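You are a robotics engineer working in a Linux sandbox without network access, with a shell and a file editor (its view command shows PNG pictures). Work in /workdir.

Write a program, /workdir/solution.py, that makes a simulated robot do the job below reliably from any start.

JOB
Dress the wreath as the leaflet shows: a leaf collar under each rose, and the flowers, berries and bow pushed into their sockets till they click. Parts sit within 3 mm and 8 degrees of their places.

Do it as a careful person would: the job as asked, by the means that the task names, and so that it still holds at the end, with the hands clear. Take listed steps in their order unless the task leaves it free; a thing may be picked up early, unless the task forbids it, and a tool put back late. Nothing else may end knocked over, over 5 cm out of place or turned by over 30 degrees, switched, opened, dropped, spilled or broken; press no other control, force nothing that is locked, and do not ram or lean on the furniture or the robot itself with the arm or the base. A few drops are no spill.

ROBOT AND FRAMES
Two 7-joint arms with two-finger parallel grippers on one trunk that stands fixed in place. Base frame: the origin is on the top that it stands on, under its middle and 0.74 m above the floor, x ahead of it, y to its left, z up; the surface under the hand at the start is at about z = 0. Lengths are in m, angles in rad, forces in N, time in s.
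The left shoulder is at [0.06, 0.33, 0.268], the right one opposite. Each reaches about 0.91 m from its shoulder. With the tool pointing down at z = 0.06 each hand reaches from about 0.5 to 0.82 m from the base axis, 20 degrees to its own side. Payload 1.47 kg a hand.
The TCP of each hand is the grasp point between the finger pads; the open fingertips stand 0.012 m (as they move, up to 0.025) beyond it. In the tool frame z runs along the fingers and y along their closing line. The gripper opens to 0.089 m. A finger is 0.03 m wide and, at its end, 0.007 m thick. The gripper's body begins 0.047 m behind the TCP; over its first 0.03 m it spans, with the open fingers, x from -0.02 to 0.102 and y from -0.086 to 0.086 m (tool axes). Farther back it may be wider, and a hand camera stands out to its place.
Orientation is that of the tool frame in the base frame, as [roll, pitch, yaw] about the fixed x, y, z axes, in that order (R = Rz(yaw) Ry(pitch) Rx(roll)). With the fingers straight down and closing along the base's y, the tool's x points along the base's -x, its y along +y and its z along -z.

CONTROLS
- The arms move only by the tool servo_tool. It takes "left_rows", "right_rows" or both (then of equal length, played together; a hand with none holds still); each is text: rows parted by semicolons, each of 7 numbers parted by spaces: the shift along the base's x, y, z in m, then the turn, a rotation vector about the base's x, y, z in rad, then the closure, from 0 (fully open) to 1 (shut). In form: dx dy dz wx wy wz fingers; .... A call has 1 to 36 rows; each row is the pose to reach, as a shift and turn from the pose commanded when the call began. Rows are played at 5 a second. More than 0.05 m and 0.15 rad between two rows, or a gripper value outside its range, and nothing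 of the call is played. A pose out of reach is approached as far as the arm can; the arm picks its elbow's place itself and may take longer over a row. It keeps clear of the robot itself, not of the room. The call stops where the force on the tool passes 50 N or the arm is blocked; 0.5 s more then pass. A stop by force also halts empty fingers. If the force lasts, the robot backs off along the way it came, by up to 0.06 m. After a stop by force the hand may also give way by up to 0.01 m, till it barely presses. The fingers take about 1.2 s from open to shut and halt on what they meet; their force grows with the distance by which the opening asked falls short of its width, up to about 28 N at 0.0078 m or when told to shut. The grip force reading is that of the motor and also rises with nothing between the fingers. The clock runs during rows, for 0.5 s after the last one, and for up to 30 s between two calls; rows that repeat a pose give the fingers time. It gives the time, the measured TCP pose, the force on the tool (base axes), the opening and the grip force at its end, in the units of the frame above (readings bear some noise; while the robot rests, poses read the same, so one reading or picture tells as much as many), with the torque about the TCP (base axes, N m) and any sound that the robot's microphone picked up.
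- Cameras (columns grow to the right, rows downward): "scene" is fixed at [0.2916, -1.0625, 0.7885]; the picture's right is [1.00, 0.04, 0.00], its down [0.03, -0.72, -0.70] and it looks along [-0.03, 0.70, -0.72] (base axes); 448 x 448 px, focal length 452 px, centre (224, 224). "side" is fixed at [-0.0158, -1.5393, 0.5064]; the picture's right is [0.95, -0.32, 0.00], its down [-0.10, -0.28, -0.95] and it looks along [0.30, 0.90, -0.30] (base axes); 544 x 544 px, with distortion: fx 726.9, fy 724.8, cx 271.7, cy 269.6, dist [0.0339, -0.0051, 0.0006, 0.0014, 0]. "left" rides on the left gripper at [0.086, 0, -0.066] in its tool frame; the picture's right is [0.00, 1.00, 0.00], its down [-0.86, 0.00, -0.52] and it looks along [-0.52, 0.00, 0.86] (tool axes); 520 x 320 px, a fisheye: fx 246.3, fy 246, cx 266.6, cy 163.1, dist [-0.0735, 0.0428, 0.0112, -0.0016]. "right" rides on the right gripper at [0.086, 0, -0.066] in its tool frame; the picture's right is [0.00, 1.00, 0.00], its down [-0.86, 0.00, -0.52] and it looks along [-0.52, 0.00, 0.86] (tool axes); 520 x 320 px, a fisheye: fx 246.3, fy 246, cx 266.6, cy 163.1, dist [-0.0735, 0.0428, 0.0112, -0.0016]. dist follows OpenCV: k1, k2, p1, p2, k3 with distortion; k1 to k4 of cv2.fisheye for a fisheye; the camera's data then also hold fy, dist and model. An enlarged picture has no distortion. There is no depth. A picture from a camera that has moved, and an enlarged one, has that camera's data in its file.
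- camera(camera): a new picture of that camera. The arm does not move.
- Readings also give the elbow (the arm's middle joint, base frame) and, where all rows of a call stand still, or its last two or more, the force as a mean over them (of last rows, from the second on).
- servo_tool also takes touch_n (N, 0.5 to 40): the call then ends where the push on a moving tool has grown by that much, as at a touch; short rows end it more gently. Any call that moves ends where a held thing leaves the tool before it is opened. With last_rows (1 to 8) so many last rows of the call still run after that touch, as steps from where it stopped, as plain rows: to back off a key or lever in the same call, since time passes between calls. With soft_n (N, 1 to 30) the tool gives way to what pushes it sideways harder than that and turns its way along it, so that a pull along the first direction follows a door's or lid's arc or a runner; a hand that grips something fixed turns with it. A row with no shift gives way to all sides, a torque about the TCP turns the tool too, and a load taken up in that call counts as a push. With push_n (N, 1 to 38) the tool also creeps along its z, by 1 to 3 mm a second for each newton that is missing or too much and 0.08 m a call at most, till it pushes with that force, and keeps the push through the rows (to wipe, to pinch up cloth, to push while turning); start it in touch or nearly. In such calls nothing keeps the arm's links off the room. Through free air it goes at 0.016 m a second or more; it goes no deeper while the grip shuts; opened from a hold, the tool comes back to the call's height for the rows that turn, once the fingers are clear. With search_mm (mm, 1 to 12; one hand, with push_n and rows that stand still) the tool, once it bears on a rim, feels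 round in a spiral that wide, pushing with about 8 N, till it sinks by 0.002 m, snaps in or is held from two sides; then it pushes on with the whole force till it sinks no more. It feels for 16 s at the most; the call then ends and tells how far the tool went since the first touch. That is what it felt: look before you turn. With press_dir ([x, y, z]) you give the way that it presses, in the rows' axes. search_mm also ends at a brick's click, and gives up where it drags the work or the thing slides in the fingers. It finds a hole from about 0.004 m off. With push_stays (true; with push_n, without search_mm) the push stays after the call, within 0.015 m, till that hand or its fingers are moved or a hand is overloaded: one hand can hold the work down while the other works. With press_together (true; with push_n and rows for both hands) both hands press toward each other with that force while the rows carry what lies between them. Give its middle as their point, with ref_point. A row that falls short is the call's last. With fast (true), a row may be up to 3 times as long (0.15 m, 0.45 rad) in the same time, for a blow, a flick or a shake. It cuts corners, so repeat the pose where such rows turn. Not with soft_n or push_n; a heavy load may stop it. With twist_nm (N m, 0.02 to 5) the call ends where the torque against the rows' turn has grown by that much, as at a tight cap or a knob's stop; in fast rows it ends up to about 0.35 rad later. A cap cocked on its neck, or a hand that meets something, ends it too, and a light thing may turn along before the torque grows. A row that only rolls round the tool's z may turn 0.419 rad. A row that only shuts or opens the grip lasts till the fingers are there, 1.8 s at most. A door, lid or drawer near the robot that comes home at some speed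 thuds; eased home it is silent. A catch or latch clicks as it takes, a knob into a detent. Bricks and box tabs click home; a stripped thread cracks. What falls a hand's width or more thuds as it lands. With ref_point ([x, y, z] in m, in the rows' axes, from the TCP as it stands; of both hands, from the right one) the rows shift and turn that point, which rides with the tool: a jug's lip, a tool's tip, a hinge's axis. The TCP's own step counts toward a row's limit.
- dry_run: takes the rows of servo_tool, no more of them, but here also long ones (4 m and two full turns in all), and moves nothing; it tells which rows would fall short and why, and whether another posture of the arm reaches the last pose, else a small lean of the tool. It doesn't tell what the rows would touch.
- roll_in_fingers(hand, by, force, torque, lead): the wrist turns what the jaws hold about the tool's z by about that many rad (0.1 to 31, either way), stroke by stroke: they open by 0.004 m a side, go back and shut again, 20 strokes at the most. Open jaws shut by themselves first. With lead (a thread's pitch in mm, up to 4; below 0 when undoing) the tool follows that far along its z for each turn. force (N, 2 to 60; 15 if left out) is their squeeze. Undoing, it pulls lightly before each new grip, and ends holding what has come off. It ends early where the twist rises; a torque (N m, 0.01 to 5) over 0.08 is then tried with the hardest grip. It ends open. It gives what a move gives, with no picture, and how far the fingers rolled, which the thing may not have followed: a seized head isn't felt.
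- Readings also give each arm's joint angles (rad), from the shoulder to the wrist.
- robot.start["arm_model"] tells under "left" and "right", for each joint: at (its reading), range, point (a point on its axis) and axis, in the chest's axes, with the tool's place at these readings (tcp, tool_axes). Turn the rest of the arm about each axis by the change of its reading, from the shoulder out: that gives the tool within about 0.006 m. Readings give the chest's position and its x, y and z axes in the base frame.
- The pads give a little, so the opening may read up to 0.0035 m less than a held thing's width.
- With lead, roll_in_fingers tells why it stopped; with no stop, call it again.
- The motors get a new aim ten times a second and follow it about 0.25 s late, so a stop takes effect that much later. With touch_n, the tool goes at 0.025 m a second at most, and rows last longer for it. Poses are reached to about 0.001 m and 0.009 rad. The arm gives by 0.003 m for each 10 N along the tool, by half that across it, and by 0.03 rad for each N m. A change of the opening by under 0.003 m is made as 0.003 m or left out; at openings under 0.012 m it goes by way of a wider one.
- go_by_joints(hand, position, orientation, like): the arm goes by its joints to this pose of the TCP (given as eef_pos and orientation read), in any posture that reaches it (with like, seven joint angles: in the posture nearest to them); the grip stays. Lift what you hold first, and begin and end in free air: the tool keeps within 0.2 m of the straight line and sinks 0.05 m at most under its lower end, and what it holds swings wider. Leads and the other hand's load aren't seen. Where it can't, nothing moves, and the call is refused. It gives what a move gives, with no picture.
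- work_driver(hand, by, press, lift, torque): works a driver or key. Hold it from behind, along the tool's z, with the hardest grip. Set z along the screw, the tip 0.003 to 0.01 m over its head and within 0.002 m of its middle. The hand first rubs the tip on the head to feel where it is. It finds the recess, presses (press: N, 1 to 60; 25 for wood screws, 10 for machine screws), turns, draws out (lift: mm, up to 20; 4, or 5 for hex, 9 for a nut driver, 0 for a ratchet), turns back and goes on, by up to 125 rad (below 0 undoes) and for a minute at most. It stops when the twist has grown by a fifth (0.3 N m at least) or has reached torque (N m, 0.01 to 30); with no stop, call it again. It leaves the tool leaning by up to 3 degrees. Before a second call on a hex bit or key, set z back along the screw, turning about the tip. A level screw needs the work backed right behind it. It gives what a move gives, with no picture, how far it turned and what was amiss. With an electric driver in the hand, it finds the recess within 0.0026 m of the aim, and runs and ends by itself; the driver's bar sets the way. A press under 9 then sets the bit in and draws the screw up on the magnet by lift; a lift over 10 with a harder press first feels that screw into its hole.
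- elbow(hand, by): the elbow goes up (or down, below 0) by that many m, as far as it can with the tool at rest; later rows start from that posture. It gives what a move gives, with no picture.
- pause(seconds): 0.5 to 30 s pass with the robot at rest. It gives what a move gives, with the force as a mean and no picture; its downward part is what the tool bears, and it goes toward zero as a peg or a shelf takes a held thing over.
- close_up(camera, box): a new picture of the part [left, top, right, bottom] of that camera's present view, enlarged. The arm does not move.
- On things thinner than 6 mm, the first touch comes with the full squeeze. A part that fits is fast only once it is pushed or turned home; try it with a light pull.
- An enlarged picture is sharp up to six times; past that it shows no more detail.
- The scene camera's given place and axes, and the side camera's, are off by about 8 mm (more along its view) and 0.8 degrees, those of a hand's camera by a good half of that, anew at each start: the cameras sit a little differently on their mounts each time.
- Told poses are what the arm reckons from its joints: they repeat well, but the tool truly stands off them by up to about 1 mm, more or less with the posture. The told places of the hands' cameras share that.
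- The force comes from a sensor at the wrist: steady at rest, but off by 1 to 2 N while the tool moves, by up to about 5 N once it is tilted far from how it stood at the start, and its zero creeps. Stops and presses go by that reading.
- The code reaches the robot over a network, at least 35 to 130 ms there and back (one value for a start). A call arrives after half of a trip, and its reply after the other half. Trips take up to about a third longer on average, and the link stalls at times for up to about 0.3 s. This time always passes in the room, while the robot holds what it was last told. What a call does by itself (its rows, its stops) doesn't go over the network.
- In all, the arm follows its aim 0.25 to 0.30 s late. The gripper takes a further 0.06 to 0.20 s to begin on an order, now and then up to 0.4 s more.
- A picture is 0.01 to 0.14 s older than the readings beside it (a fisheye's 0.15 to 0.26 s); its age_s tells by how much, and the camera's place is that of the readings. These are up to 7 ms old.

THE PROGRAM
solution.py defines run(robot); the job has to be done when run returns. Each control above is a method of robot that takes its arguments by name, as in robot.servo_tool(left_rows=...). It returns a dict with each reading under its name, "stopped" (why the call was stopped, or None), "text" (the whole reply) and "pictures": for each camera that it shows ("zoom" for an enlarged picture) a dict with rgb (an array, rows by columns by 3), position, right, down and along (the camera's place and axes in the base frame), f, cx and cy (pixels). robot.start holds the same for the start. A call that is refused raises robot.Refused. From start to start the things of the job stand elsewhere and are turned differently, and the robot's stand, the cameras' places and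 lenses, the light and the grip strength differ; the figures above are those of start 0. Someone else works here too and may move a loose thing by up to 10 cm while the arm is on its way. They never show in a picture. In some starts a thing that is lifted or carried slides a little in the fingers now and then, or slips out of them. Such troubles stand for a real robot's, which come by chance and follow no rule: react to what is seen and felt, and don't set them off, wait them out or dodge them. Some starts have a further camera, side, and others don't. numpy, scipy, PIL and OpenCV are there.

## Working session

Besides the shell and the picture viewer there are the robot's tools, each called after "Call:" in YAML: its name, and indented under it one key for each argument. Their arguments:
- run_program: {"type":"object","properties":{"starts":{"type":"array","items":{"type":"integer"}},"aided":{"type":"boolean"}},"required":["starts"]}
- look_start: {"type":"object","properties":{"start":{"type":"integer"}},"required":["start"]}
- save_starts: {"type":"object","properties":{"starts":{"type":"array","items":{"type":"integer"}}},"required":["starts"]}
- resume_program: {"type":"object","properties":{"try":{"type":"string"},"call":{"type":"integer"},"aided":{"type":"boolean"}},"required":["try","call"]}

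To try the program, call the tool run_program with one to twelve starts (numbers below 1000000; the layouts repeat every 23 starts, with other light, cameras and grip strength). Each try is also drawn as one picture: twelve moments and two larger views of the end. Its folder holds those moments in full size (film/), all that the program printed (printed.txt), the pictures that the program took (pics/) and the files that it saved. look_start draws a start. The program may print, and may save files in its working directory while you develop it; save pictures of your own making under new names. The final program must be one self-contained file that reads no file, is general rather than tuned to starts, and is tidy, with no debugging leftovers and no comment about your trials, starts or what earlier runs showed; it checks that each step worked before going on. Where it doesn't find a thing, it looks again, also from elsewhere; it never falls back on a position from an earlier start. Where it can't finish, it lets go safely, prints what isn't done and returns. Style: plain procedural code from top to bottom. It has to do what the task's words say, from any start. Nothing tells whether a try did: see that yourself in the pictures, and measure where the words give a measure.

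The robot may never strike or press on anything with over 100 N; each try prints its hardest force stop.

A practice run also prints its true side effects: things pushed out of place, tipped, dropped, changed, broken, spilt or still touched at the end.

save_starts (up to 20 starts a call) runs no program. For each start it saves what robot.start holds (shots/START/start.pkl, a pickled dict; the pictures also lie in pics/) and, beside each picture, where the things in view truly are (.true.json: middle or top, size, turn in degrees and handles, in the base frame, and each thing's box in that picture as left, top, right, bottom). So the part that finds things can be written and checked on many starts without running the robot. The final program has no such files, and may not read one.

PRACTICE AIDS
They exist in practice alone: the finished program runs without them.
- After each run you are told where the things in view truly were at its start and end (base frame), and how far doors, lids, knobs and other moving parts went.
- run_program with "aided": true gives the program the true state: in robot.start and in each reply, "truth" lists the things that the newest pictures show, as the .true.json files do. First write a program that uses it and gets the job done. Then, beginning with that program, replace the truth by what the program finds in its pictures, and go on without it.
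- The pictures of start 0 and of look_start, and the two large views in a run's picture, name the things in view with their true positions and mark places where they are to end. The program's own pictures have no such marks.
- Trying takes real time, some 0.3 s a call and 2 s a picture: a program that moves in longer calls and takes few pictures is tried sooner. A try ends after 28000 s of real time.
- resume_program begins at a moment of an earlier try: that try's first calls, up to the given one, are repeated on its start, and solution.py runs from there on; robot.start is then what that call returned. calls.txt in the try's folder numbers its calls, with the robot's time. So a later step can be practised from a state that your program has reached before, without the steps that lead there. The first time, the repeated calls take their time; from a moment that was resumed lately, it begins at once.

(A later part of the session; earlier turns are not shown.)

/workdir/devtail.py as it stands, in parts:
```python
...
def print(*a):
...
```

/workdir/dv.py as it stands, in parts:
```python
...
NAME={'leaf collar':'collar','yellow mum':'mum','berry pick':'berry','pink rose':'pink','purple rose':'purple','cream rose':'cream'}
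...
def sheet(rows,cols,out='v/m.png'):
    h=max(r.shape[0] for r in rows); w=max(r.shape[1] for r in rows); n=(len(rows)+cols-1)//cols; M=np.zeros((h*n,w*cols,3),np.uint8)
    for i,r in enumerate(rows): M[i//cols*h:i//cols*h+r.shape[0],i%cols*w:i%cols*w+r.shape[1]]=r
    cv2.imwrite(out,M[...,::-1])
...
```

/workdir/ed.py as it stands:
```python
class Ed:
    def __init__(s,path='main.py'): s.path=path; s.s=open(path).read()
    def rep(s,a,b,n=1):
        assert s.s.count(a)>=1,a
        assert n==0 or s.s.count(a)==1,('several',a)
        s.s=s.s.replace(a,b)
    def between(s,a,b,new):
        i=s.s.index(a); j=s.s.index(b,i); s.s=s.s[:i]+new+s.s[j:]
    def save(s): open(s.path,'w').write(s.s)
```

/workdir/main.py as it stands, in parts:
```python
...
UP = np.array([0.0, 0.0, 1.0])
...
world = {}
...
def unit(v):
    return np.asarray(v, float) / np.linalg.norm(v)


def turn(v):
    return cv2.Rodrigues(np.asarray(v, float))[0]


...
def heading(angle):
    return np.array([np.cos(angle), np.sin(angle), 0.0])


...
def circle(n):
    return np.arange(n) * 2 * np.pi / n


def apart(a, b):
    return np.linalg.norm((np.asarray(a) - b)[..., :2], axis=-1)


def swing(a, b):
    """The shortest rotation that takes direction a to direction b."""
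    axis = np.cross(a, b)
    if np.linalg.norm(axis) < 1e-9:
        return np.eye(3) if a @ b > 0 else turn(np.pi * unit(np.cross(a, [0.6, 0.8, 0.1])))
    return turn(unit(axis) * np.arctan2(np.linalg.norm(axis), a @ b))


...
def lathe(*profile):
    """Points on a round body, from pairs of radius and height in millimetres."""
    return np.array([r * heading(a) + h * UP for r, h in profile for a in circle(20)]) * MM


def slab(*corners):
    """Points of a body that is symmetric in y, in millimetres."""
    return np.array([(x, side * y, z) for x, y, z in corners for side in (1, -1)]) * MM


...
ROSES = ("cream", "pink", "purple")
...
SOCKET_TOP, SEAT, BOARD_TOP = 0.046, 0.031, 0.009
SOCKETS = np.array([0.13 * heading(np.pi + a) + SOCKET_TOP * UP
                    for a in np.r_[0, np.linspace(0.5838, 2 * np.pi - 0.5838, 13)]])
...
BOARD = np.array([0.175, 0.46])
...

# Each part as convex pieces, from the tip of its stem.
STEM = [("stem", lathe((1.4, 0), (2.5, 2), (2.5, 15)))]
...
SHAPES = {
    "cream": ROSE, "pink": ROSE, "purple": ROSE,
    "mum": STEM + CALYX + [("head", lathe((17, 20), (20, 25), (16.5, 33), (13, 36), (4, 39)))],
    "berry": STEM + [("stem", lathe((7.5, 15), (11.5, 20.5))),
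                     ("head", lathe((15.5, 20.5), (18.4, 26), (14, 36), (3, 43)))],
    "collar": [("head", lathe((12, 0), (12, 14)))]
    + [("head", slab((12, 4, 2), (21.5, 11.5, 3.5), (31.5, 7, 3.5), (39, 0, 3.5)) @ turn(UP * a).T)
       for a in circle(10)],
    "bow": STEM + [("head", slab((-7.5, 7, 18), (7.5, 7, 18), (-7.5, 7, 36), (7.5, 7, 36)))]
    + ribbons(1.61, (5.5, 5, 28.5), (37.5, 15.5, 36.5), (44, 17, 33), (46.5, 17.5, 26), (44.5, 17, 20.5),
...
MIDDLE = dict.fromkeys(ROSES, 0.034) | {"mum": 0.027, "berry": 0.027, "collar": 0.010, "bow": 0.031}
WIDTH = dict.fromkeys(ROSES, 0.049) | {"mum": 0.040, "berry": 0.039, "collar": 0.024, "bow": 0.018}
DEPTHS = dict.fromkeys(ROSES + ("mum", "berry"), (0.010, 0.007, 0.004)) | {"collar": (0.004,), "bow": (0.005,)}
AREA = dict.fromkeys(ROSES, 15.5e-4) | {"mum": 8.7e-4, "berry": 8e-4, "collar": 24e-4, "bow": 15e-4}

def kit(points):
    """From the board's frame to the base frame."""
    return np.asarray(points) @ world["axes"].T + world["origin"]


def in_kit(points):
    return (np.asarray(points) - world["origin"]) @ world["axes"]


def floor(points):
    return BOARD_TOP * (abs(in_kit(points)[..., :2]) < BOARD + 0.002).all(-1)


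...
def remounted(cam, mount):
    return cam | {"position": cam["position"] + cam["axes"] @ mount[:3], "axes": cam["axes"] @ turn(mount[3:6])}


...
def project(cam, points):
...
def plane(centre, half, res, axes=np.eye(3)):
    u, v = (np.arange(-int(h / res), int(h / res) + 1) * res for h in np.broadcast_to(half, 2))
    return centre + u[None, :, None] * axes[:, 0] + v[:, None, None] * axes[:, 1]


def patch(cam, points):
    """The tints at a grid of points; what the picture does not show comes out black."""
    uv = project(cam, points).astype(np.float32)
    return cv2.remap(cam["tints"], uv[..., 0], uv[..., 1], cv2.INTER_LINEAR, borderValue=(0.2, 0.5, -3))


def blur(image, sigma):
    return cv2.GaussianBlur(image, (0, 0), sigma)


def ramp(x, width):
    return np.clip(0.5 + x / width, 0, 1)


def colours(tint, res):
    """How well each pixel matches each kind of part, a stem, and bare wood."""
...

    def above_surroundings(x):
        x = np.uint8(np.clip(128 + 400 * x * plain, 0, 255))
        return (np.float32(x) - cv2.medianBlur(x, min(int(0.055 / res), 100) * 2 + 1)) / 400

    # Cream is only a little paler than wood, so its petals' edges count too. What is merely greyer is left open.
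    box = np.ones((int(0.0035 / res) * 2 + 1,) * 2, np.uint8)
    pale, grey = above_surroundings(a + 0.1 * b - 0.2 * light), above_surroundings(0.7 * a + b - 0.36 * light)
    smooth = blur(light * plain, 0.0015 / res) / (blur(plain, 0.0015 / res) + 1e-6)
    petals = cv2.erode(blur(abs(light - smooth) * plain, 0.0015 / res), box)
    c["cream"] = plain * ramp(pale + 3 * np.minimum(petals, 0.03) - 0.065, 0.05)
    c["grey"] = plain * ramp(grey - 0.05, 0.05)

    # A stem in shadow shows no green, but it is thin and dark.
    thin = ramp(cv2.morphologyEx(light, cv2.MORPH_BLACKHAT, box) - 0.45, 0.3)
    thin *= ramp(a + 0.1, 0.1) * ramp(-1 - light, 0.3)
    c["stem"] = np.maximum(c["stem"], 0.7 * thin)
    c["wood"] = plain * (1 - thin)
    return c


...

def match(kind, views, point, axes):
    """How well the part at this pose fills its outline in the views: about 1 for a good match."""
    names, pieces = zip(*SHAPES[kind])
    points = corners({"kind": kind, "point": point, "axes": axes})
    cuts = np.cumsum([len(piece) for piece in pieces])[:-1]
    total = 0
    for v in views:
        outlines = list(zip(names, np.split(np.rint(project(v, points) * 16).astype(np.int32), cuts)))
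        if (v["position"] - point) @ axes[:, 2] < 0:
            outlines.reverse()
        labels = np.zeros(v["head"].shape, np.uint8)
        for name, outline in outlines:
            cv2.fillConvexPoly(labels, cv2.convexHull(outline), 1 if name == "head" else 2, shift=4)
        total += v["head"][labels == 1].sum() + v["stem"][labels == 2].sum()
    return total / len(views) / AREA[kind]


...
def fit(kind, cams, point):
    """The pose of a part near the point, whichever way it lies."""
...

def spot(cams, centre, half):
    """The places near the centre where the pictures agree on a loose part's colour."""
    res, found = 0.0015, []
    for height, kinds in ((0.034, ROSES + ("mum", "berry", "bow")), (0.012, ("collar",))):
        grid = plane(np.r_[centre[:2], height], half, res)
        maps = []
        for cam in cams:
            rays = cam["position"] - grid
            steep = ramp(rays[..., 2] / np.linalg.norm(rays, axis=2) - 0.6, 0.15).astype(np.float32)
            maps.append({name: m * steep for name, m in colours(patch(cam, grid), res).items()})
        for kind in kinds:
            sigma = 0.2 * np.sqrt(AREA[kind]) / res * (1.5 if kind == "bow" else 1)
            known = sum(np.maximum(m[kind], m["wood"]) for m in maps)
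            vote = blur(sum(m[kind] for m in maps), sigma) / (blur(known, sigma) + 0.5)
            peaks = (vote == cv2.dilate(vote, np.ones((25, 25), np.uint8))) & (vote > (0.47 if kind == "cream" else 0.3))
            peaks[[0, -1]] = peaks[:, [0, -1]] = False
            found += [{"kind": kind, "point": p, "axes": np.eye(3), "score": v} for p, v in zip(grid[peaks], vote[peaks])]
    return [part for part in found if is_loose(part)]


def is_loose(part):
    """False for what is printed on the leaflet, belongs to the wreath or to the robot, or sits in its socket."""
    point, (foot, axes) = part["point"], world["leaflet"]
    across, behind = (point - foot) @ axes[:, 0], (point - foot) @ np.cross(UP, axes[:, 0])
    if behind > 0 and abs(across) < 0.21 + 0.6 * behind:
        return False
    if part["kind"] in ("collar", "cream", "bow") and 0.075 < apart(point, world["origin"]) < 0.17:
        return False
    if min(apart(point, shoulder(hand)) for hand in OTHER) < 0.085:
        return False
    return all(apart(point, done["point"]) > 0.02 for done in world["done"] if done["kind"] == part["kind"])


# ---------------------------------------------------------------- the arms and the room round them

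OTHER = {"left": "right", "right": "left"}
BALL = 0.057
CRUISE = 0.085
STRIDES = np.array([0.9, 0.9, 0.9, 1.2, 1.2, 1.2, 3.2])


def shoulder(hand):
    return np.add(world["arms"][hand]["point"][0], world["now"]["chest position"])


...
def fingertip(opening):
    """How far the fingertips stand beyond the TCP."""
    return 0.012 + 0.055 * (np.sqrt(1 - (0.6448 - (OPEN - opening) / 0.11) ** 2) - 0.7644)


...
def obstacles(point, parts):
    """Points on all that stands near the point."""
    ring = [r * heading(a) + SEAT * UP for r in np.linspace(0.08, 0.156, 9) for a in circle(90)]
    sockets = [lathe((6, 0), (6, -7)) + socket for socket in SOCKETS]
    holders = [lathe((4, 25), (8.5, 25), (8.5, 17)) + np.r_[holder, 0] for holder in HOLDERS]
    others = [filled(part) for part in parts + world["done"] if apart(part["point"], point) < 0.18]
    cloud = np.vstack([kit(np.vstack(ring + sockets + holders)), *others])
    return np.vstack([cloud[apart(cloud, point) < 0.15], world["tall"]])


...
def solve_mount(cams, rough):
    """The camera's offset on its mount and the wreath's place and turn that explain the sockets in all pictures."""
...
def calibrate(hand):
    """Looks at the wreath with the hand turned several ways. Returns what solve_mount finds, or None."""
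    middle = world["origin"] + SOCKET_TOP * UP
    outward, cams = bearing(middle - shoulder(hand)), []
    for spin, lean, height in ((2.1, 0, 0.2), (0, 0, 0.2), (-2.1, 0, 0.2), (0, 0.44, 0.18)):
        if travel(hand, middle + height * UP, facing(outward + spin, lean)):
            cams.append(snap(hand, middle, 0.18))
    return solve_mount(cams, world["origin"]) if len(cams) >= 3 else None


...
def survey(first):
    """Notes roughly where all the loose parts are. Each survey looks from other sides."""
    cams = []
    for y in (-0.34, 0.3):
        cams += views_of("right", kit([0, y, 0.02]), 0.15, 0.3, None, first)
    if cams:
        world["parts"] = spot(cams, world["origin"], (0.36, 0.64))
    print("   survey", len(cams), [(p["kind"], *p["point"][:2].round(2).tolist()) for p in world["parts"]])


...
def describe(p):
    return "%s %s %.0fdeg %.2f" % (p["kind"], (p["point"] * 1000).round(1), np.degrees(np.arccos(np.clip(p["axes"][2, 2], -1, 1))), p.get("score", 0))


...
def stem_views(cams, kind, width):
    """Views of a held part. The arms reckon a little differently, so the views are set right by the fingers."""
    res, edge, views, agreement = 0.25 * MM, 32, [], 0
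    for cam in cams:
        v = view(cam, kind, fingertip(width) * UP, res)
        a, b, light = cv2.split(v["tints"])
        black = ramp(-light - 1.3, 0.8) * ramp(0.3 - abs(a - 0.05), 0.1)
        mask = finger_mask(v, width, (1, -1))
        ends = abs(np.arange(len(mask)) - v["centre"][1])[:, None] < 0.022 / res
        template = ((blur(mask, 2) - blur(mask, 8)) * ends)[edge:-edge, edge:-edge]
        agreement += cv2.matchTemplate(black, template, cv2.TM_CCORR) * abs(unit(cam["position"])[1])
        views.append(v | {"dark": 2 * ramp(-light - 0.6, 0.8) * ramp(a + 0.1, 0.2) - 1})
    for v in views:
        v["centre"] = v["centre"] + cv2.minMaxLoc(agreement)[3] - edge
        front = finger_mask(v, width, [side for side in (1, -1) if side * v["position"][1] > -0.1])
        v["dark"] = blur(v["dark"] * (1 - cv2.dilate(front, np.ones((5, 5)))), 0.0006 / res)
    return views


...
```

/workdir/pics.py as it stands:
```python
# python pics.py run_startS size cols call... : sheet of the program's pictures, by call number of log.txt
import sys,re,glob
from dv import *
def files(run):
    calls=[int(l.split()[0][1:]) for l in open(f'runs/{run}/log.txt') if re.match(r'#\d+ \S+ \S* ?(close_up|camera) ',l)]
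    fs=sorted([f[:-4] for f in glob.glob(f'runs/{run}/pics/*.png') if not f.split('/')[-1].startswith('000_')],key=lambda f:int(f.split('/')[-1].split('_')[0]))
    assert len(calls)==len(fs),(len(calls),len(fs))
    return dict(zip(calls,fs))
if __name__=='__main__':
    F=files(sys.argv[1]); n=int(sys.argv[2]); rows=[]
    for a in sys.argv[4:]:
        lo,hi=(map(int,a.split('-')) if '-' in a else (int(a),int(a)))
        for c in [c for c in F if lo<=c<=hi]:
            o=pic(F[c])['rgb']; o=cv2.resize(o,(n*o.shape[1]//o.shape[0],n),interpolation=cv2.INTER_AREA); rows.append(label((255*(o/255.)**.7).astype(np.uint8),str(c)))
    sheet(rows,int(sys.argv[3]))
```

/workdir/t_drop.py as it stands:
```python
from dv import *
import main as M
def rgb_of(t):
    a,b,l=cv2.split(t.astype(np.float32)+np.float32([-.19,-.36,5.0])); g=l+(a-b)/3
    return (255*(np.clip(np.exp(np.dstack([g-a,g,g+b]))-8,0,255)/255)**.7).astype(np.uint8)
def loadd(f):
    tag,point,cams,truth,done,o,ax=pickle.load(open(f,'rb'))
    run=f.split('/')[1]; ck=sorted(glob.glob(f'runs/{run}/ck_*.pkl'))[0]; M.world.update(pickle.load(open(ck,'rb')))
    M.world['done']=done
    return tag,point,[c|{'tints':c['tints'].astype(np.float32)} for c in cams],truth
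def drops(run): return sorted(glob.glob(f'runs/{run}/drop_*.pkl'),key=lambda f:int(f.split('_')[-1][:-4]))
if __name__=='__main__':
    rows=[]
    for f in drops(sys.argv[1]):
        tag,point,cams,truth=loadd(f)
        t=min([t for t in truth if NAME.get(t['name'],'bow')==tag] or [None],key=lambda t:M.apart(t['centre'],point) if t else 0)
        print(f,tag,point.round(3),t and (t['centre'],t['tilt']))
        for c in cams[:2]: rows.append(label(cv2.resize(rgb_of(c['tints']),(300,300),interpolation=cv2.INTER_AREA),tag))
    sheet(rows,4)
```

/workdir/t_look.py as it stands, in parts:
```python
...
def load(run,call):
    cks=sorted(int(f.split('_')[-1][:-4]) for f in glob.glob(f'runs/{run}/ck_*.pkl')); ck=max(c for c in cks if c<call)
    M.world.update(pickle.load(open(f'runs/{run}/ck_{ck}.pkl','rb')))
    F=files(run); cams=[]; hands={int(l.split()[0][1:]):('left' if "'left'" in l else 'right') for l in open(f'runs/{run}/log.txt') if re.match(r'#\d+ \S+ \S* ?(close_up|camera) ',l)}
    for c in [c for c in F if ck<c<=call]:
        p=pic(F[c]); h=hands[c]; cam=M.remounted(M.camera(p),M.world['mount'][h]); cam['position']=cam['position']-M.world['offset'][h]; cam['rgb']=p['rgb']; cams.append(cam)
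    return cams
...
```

View /workdir/v/m.png

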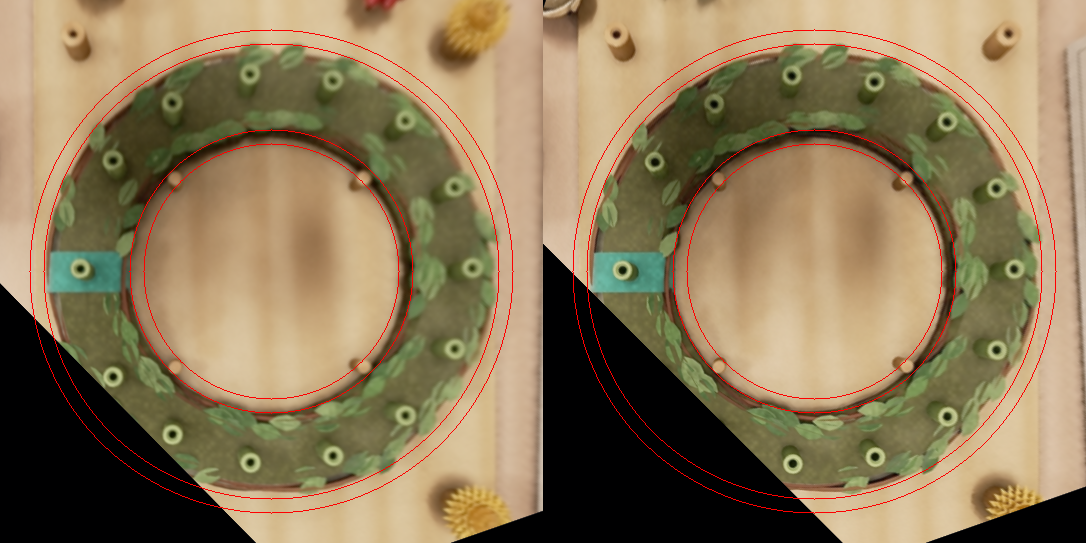

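```bash
cd /workdir && cat > e3.py <<'EOF'
from ed import Ed
e=Ed()
e.rep('''    "collar": [("head", lathe((12, 0), (12, 14)))]
    + [("head", slab((12, 4, 2), (21.5, 11.5, 3.5), (31.5, 7, 3.5), (39, 0, 3.5)) @ turn(UP * a).T)
       for a in circle(10)],
''','''    "collar": [("stem", lathe((6, 0))), ("head", lathe((12, 0), (12, 14)))]
    + [("head", slab((12, 4, 2), (21.5, 11.5, 3.5), (31.5, 7, 3.5), (39, 0, 3.5)) @ turn(UP * a).T)
       for a in circle(10)] + [("stem", lathe((6, 14)))],
''')
e.rep("# Each part as convex pieces, from the tip of its stem.","# Each part as convex pieces, from the tip of its stem. A collar's dark hole stands in for a stem.")
e.rep('''AREA = dict''','''ALIKE = {"pink": ("berry", "purple"), "purple": ("pink",), "berry": ("pink",), "mum": ("berry", "cream")}
AREA = dict''')
e.rep('''def floor(points):
    return BOARD_TOP * (abs(in_kit(points)[..., :2]) < BOARD + 0.002).all(-1)
''','''def floor(points, margin=0.002):
    return BOARD_TOP * (abs(in_kit(points)[..., :2]) < BOARD + margin).all(-1)
''')
e.rep('''    def above_surroundings(x):
        x = np.uint8(np.clip(128 + 400 * x * plain, 0, 255))''','''    beige = plain * ramp(0.17 - a + 0.2 * light, 0.06)

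    def above_surroundings(x):
        x = np.uint8(np.clip(128 + 400 * x * beige, 0, 255))''')
e.rep('''    smooth = blur(light * plain, 0.0015 / res) / (blur(plain, 0.0015 / res) + 1e-6)
    petals = cv2.erode(blur(abs(light - smooth) * plain, 0.0015 / res), box)
    c["cream"] = plain * ramp(''','''    smooth = blur(light * beige, 0.0015 / res) / (blur(beige, 0.0015 / res) + 1e-6)
    petals = cv2.erode(blur(abs(light - smooth) * beige, 0.0015 / res), box)
    c["cream"] = beige * ramp(''')
e.rep('''c["grey"] = plain * ramp''','''c["grey"] = beige * ramp''')
e.between('''    c["wood"] = plain * (1 - thin)''','def match(','''    c["ground"] = plain * (1 - thin)
    return c


def allow_for_wreath(c, tint, cam, grid):
    """Corrects the colours at a grid of points for the wreath's own green and teal, and for the parts fitted to it."""
    rays = grid - cam["position"]
    slopes = rays[..., :2] / np.minimum(rays[..., 2:], -1e-6)

    def meets(point, radius):
        offset = cam["position"][:2] + slopes * (point[2] - cam["position"][2]) - point[:2]
        return offset[..., 0] ** 2 + offset[..., 1] ** 2 < radius ** 2

    top, foot = kit(SEAT * UP), kit(BOARD_TOP * UP)
    ring = (meets(top, 0.165) | meets(foot, 0.162)) & ~(meets(top, 0.093) & meets(foot, 0.097))
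    teal = sum(meets(kit([x, 0, SEAT]), 0.021) for x in (-0.116, -0.13, -0.144)) > 0
    green = np.maximum(c["stem"], c["collar"])
    c["collar"] = c["collar"] * np.where(ring, ramp(tint[..., 0] - world["moss"] - 0.15, 0.1), 1)
    c["ground"] = np.where(ring, np.maximum(c["ground"], green), c["ground"])
    c["stem"] = np.where(ring, c["ground"], c["stem"])
    c["bow"] = c["bow"] * ~teal
    for part in world["done"]:
        if part["kind"] == "collar":
            c["collar"] = np.where(meets(part["point"] - 0.006 * UP, 0.04), c["ground"] / 2, c["collar"])
        else:
            covered = sum(meets(part["point"] + z * UP, WIDTH[part["kind"]] / 2 + 0.004) for z in (-0.012, 0.002)) > 0
            for kind in (part["kind"], *ALIKE.get(part["kind"], ())):
                c[kind] = c[kind] * ~covered


# ---------------------------------------------------------------- fitting a part's outline

def view(cam, kind, point, res, is_held=False):
    """A small pinhole view of the point, with the evidence for and against a part's head and its stem."""
    axes = swing(cam["axes"][:, 2], unit(point - cam["position"])) @ cam["axes"]
    grid = plane(point, {"bow": 0.07, "collar": 0.06}.get(kind, 0.05), res, axes)
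    tint = patch(cam, grid)
    c = colours(tint, res)
    if not is_held:
        allow_for_wreath(c, tint, cam, grid)
    head, stem, ground = c[kind], c["stem"] * (1 - c[kind]), np.maximum(c["ground"] - c[kind], 0)
    if kind == "cream":
        ground *= 1 - c["grey"]
    for_head, for_stem = head - ground - 0.5 * stem, 3 * (stem - ground - head)
    if kind == "collar":
        hole = cv2.morphologyEx(tint[..., 2], cv2.MORPH_BLACKHAT, np.ones((int(0.009 / res) * 2 + 1,) * 2))
        for_head, for_stem = head - ground, 1 + 4 * np.clip(hole - 0.3, -0.3, 0.5)
    return {"position": cam["position"], "axes": axes, "f": np.linalg.norm(point - cam["position"]) / res,
            "centre": np.array(head.shape) // 2, "tints": tint, "head": for_head * res ** 2,
            "stem": for_stem * res ** 2, "is_held": is_held}


''')
e.rep('''    return total / len(views) / AREA[kind]
''','''    sunk = 0 if views[0]["is_held"] else (floor(points, -0.003) - points[:, 2]).max()
    return total / len(views) / AREA[kind] - 50 * max(0, sunk - 0.003)
''')
e.rep("v = view(cam, kind, fingertip(width) * UP, res)","v = view(cam, kind, fingertip(width) * UP, res, is_held=True)")
e.between('def spot(','# ---------------------------------------------------------------- the arms and the room','''def spot(cams, centre, half):
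    """The places near the centre where the pictures agree on a loose part's colour, on the table or the wreath."""
    res, heads, found = 0.0015, ROSES + ("mum", "berry", "bow"), []
    levels = [(0.034, heads, False), (0.012, ("collar",), False)]
    if apart(centre, world["origin"]) < 0.17 + np.max(half):
        levels += [(0.06, heads, True), (0.04, ("collar",), True)]
    for height, kinds, is_on_wreath in levels:
        is_wide = is_on_wreath and np.max(half) > 0.2
        grid = plane(np.r_[(world["origin"] if is_wide else centre)[:2], height], 0.22 if is_wide else half, res)
        inner = (abs(apart(grid, world["origin"]) - 0.13) < 0.05) | (not is_on_wreath)
        maps = []
        for cam in cams:
            rays, tint = cam["position"] - grid, patch(cam, grid)
            steep = ramp(rays[..., 2] / np.linalg.norm(rays, axis=2) - 0.6, 0.15).astype(np.float32)
            c = colours(tint, res)
            allow_for_wreath(c, tint, cam, grid)
            maps.append({name: np.float32(m * steep) for name, m in c.items()})
        for kind in kinds:
            sigma = (0.3 if kind in ("bow", "collar") else 0.2) * np.sqrt(AREA[kind]) / res
            known = sum(np.maximum(m[kind], m["ground"]) for m in maps)
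            vote = blur(sum(m[kind] for m in maps), sigma) / (blur(known, sigma) + 0.5)
            least = 0.47 if kind in ("cream", "collar") else 0.3
            peaks = (vote == cv2.dilate(vote, np.ones((25, 25), np.uint8))) & (vote > least) & inner
            peaks[[0, -1]] = peaks[:, [0, -1]] = False
            found += [{"kind": kind, "point": p, "axes": np.eye(3), "score": v} for p, v in zip(grid[peaks], vote[peaks])]
    found = sorted(filter(is_loose, found), key=lambda part: -part["score"])
    return [part for i, part in enumerate(found)
            if all(other["kind"] != part["kind"] or apart(other["point"], part["point"]) > 0.025 for other in found[:i])]


def is_loose(part):
    """False for what is printed on the leaflet, belongs to the robot, or lies in the wreath or a part fitted to it."""
    point, (foot, axes) = part["point"], world["leaflet"]
    across, behind = (point - foot) @ axes[:, 0], (point - foot) @ np.cross(UP, axes[:, 0])
    if behind > 0 and abs(across) < 0.21 + 0.6 * behind:
        return False
    if min(apart(point, shoulder(hand)) for hand in OTHER) < 0.085:
        return False
    if abs(apart(point, world["origin"]) - 0.129) < 0.026 and point[2] < SEAT + 0.005:
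        return False
    return all(np.linalg.norm(point - done["point"]) > (0.008 if done["kind"] == "collar" else 0.025)
               for done in world["done"])


''')
e.rep('''    for y in (-0.34, 0.3):''','''    for y in (-0.34, 0, 0.3):''')
e.rep('''    return solve_mount(cams, world["origin"]) if len(cams) >= 3 else None
''','''    x = solve_mount(cams, world["origin"]) if len(cams) >= 3 else None
    if x is not None:
        between = 0.13 * np.array([unit((a + b) * [1, 1, 0]) for a, b in zip(SOCKETS[1:], SOCKETS[2:])]) + SEAT * UP
        moss = np.vstack([patch(remounted(cam, x), [between @ turn(UP * x[9]).T + x[6:9]])[0] for cam in cams])
        world["moss"] = np.median(moss[moss[:, 2] > -2.5, 0])
    return x
''')
e.rep('''for r in np.linspace(0.08, 0.156, 9) for a in circle(90)]
''','''for r in np.linspace(0.1, 0.156, 8) for a in circle(120)]
    pegs = [lathe((5, 20), (5, 33)) + 0.093 * heading(a + np.pi / 4) for a in circle(4)]
''')
e.rep("ring + sockets + holders","ring + pegs + sockets + holders")
e.save()
EOF
python e3.py; sed -i "s/    M.world.update(pickle.load(open(f'runs\/{run}\/ck_{ck}.pkl','rb')))/    M.world['moss']={0:.11,1:.11,2:.15,3:.14,4:.12,10:.09,15:.07}.get(int(run.split('start')[1]),.12); M.world.update(pickle.load(open(f'runs\/{run}\/ck_{ck}.pkl','rb')))/" t_look.py
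cat > t_d3.py <<'EOF'
from t_drop import *
import time
def evid(cam,kind,part,n=190):
    point=part['point']; v=M.view(cam,kind,point,.0005); o=rgb_of(v['tints'])
    e=np.dstack([np.clip(v['head']/.0005**2,0,1)*255,np.clip((v['stem']/.0005**2-(kind=='collar'))/3,0,1)*255,np.clip(-v['head']/.0005**2,0,1)*160]).astype(np.uint8); o=np.ascontiguousarray(o)
    for name,P in M.SHAPES[kind]:
        q=M.project(v,(P-M.MIDDLE[kind]*M.UP)@part['axes'].T+part['point']); cv2.polylines(o,[cv2.convexHull(np.rint(q*16).astype(np.int32))],True,(255,255,255),1,cv2.LINE_AA,4)
    return [cv2.resize(o,(n,n),interpolation=cv2.INTER_AREA),cv2.resize(e,(n,n),interpolation=cv2.INTER_AREA)]
if __name__=='__main__':
  rows=[]
  for f in drops(sys.argv[1]):
    M.world['moss']=.15; tag,point,cams,truth=loadd(f); t0=time.time()
    S=M.spot(cams,point,.12); print(f,tag,'spots',[(p['kind'],*(p['point']*1000).round().tolist(),round(float(p['score']),2)) for p in S])
    shown=False
    for p in S:
        q=M.fit(p['kind'],cams,p['point']); T=[t for t in truth if NAME.get(t['name'],'bow')==q['kind'] and M.apart(t['centre'],q['point'])<.03]
        print('    ',M.describe(q),M.is_loose(q),'truth',[(t['centre'],t['tilt']) for t in T])
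        if q['kind']==tag and not shown and M.apart(q['point'],point)<.08:
            shown=True
            for c in cams: rows+=evid(c,tag,q)
    print('    %.1f s'%(time.time()-t0))
  sheet(rows,6)
EOF
python t_d3.py 023_start2
```

```text
runs/023_start2/drop_109.pkl collar spots []
    0.2 s
runs/023_start2/drop_143.pkl collar spots [('mum', 191.0, -443.0, 34.0, 0.84), ('collar', 261.0, -369.0, 40.0, 0.47)]
     mum [ 190.4 -442.8   36. ] 3deg 1.03 True truth [([0.191, -0.443, 0.029], 0)]
     collar [ 259.4 -381.    39.7] 42deg 0.55 True truth [([0.26, -0.379, 0.037], 40)]
    1.9 s
runs/023_start2/drop_178.pkl collar spots [('mum', 188.0, -70.0, 34.0, 0.83), ('collar', 275.0, -136.0, 40.0, 0.49)]
     mum [190.4 -70.6  36.5] 12deg 1.05 True truth [([0.19, -0.07, 0.031], 0)]
     collar [ 269.6 -129.8   52.7] 27deg 0.52 True truth [([0.268, -0.13, 0.05], 25)]
    1.9 s
runs/023_start2/drop_252.pkl cream spots [('mum', 189.0, -69.0, 34.0, 0.83), ('collar', 276.0, -129.0, 40.0, 0.49), ('cream', 282.0, -213.0, 34.0, 0.47)]
     mum [190.1 -70.2  37.1] 11deg 1.06 True truth [([0.19, -0.07, 0.031], 0)]
     collar [ 269.8 -129.7   52.7] 27deg 0.46 True truth [([0.268, -0.13, 0.05], 25)]
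     cream [ 283.7 -219.3   19.8] 179deg 0.99 True truth [([0.284, -0.219, 0.032], 180)]
    2.5 s
runs/023_start2/drop_285.pkl pink spots [('pink', 427.0, -186.0, 60.0, 0.85)]
     pink [ 428.  -186.3   62.5] 2deg 1.05 True truth [([0.428, -0.186, 0.052], 0)]
    0.8 s
runs/023_start2/drop_351.pkl bow spots [('pink', 426.0, -187.0, 60.0, 0.85), ('mum', 470.0, -72.0, 34.0, 0.84), ('bow', 435.0, -108.0, 34.0, 0.65)]
     pink [ 428.  -186.6   63. ] 4deg 0.99 True truth [([0.428, -0.186, 0.052], 0)]
     mum [470.1 -70.5  37.1] 8deg 1.13 True truth [([0.47, -0.07, 0.031], 0)]
     bow [ 430.7 -121.3   45.5] 129deg 0.63 True truth []
    3.1 s
```

View /workdir/v/m.png

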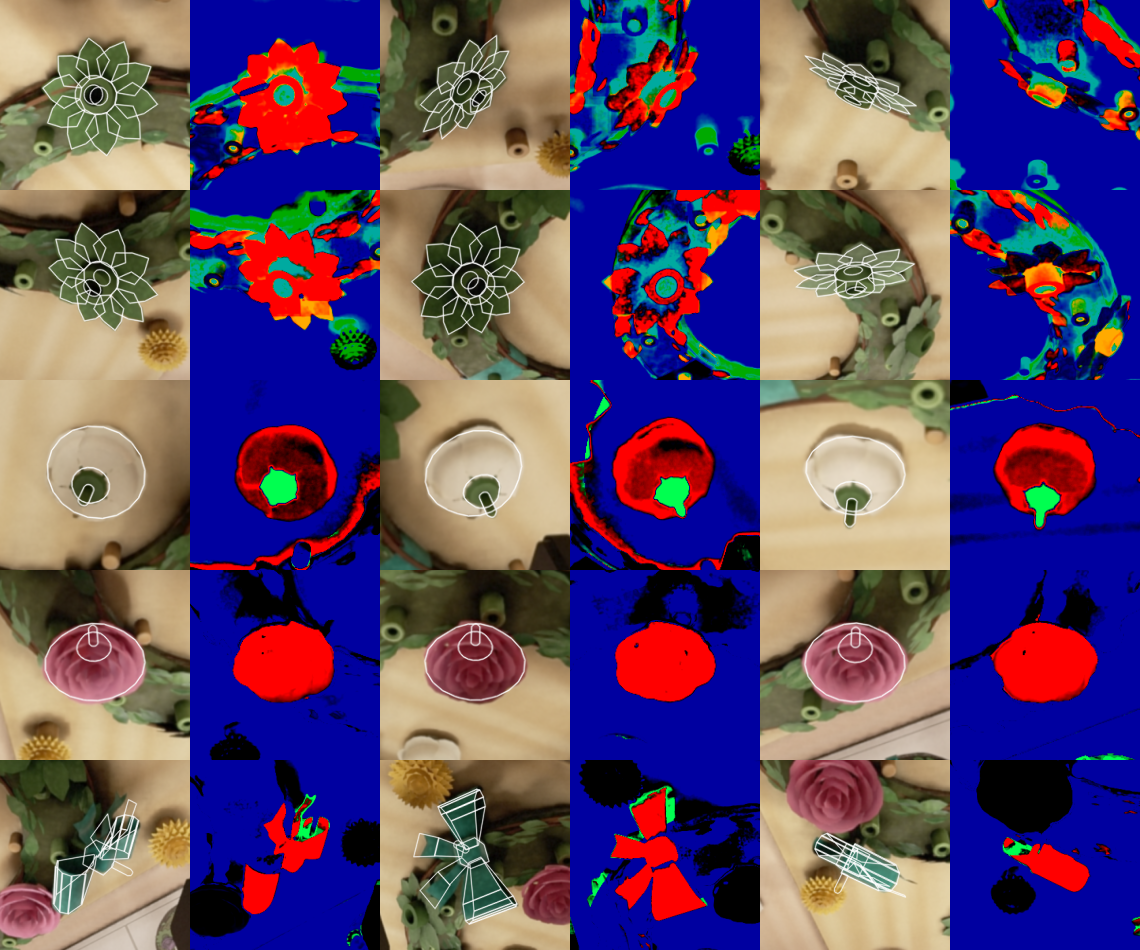

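```bash
cd /workdir && ls && wc main.py && cat mk.sh devtail.py ed.py lg.sh
```

```text
__pycache__
bowcrop.py
cal0.py
cal_left.npy
cal_right.npy
caldata.py
colstat.py
cream.py
data
devtail.py
dv.py
e1.py
e2.py
e3.py
e_pause.py
ed.py
exp_drop.py
lg.sh
lib.py
main.py
mk.sh
mont.py
old_main1.py
old_main2.py
old_main3.py
pics
pics.py
runs
see.py
shots
solution.py
start0
t_c10.py
t_cream.py
t_cream2.py
t_cream3.py
t_d2.py
t_d3.py
t_drop.py
t_ev.py
t_fing.py
t_fit.py
t_fs2.py
t_ik.py
t_land.py
t_lda.py
t_leaf.py
t_look.py
t_moss.py
t_off.py
t_plan.py
t_ring.py
t_route.py
t_shape.py
t_spot.py
t_st.py
t_stem.py
tab.py
v
x.py
x_j.py
x_room.py
 1341  8815 65881 main.py
#!/bin/bash
# usage: mk.sh [experiment.py]
cd /workdir; cat main.py devtail.py $1 > solution.py; python -c "import ast;ast.parse(open('solution.py').read())"


# ---- development logging (not part of the final program)
import pickle as _pickle, time as _time
_plain_call, _plain_run, _count = call, run, [0]
_CAP = [2600]


class _TimeUp(Exception):
    pass


def run(robot):
    try:
        _plain_run(robot)
    except _TimeUp:
        print("left over at the dev cap", [job for step in STEPS for job in open_jobs(step)])


def call(name, **arguments):
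    _count[0] += 1
    if world["now"]["clock"] > _CAP[0]:
        raise _TimeUp()
    reply = _plain_call(name, **arguments)
    import traceback
    who = ">".join(f.name for f in traceback.extract_stack()[-9:-1] if f.filename.endswith("solution.py") and f.name not in ("run", "follow"))
    now = world["now"]
    with open("log.txt", "a") as f:
        short = {k: (np.round(v, 3).tolist() if isinstance(v, list) else v if len(str(v)) < 70 else "%d rows, last %s" % (v.count(";") + 1, v.split(";")[-1])) for k, v in arguments.items()}
        f.write("#%d %.1f %s %s %s\n" % (_count[0], now["clock"], who, name, short))
        if name == "dry_run":
            if "every row" not in reply["text"]:
                f.write("    " + reply["text"][:400].replace("\n", " | ") + "\n")
        elif name not in ("camera", "close_up", "pause"):
            for hand in ("left", "right"):
                if hand + "_rows" in arguments or arguments.get("hand") == hand:
                    f.write("    %s pos %s rpy %s F %s T %s w %s q %s\n" % (hand, now[hand + "_eef_pos"], now[hand + "_orientation"], now[hand + "_ft_force"], now[hand + "_wrist_torque"], now[hand + "_grip_width"], now[hand + "_joint angles"]))
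            for line in reply["text"].split("\n"):
                if not line.startswith(("left_", "right_", "clock", "chest", "stops so far", "left joints", "right joints")):
                    f.write("    | " + line[:300] + "\n")
    if "leant" in reply["text"] or "blocked" in reply["text"] or "passed its limit" in reply["text"]:
        print("   !!! call", _count[0], who, [l[:150] for l in reply["text"].split("\n") if "leant" in l or "stopped" in l])
    return reply


_plain_print = print


def print(*a):
    if str(a[0]).startswith(("Not done", "The wreath", "left over", "   !!!")):
        _plain_print("#%d" % _count[0], *a)
    with open("out.txt", "a") as f:
        _plain_print("#%d" % _count[0], *a, file=f)
    with open("log.txt", "a") as f:
        _plain_print("  >>>", *a, file=f)


_plain_look, _plain_fit_stem, _plain_set_up = look, fit_stem, set_up


def _small(cams):
    return [c | {"tints": c["tints"].astype(np.float16)} for c in cams]


def look(*a):
    w = {k: v for k, v in world.items() if k not in ("robot", "now", "lens")}
    w["now"] = {k: v for k, v in world["now"].items() if k != "pictures"}
    w["lens"] = {h: c | {"tints": np.zeros(c["tints"].shape[:2] + (0,))} for h, c in world["lens"].items()}
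    _pickle.dump(w, open("ck_%d.pkl" % _count[0], "wb"))
    return _plain_look(*a)


def fit_stem(held, cams, width):
    part = _plain_fit_stem(held, cams, width)
    _pickle.dump((held, _small(cams), part, width), open("stem_%d.pkl" % _count[0], "wb"))
    return part


def resume_from(path):
    def run(robot):
        world.update(_pickle.load(open("/workdir/runs/" + path, "rb")), robot=robot)
        world["now"].update(robot.start)
        _count[0] = int(path.split("_")[-1][:-4])
        dress()
        for hand in OTHER:
            travel(hand, *parking(hand))
        print("left over", [job for step in STEPS for job in open_jobs(step)])
    return run
class Ed:
    def __init__(s,path='main.py'): s.path=path; s.s=open(path).read()
    def rep(s,a,b,n=1):
        assert s.s.count(a)>=1,a
        assert n==0 or s.s.count(a)==1,('several',a)
        s.s=s.s.replace(a,b)
    def between(s,a,b,new):
        i=s.s.index(a); j=s.s.index(b,i); s.s=s.s[:i]+new+s.s[j:]
    def save(s): open(s.path,'w').write(s.s)
#!/bin/bash
# usage: lg.sh run_startS from to
awk -v a="$2" -v b="$3" '/^#[0-9]+ /{n=substr($1,2)+0} n>=a && n<=b' runs/$1/log.txt | grep -v " pause \| close_up " | sed -e 's/dress>do_step>//; s/fetch>//' -e 's/ T \[[^]]*\]//' -e "s/'orientation': \[[^]]*\], //; s/'hand': //; s/'position': //; s/0\.00000/0/g; s/_rows//" | cut -c1-${4:-220}
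```

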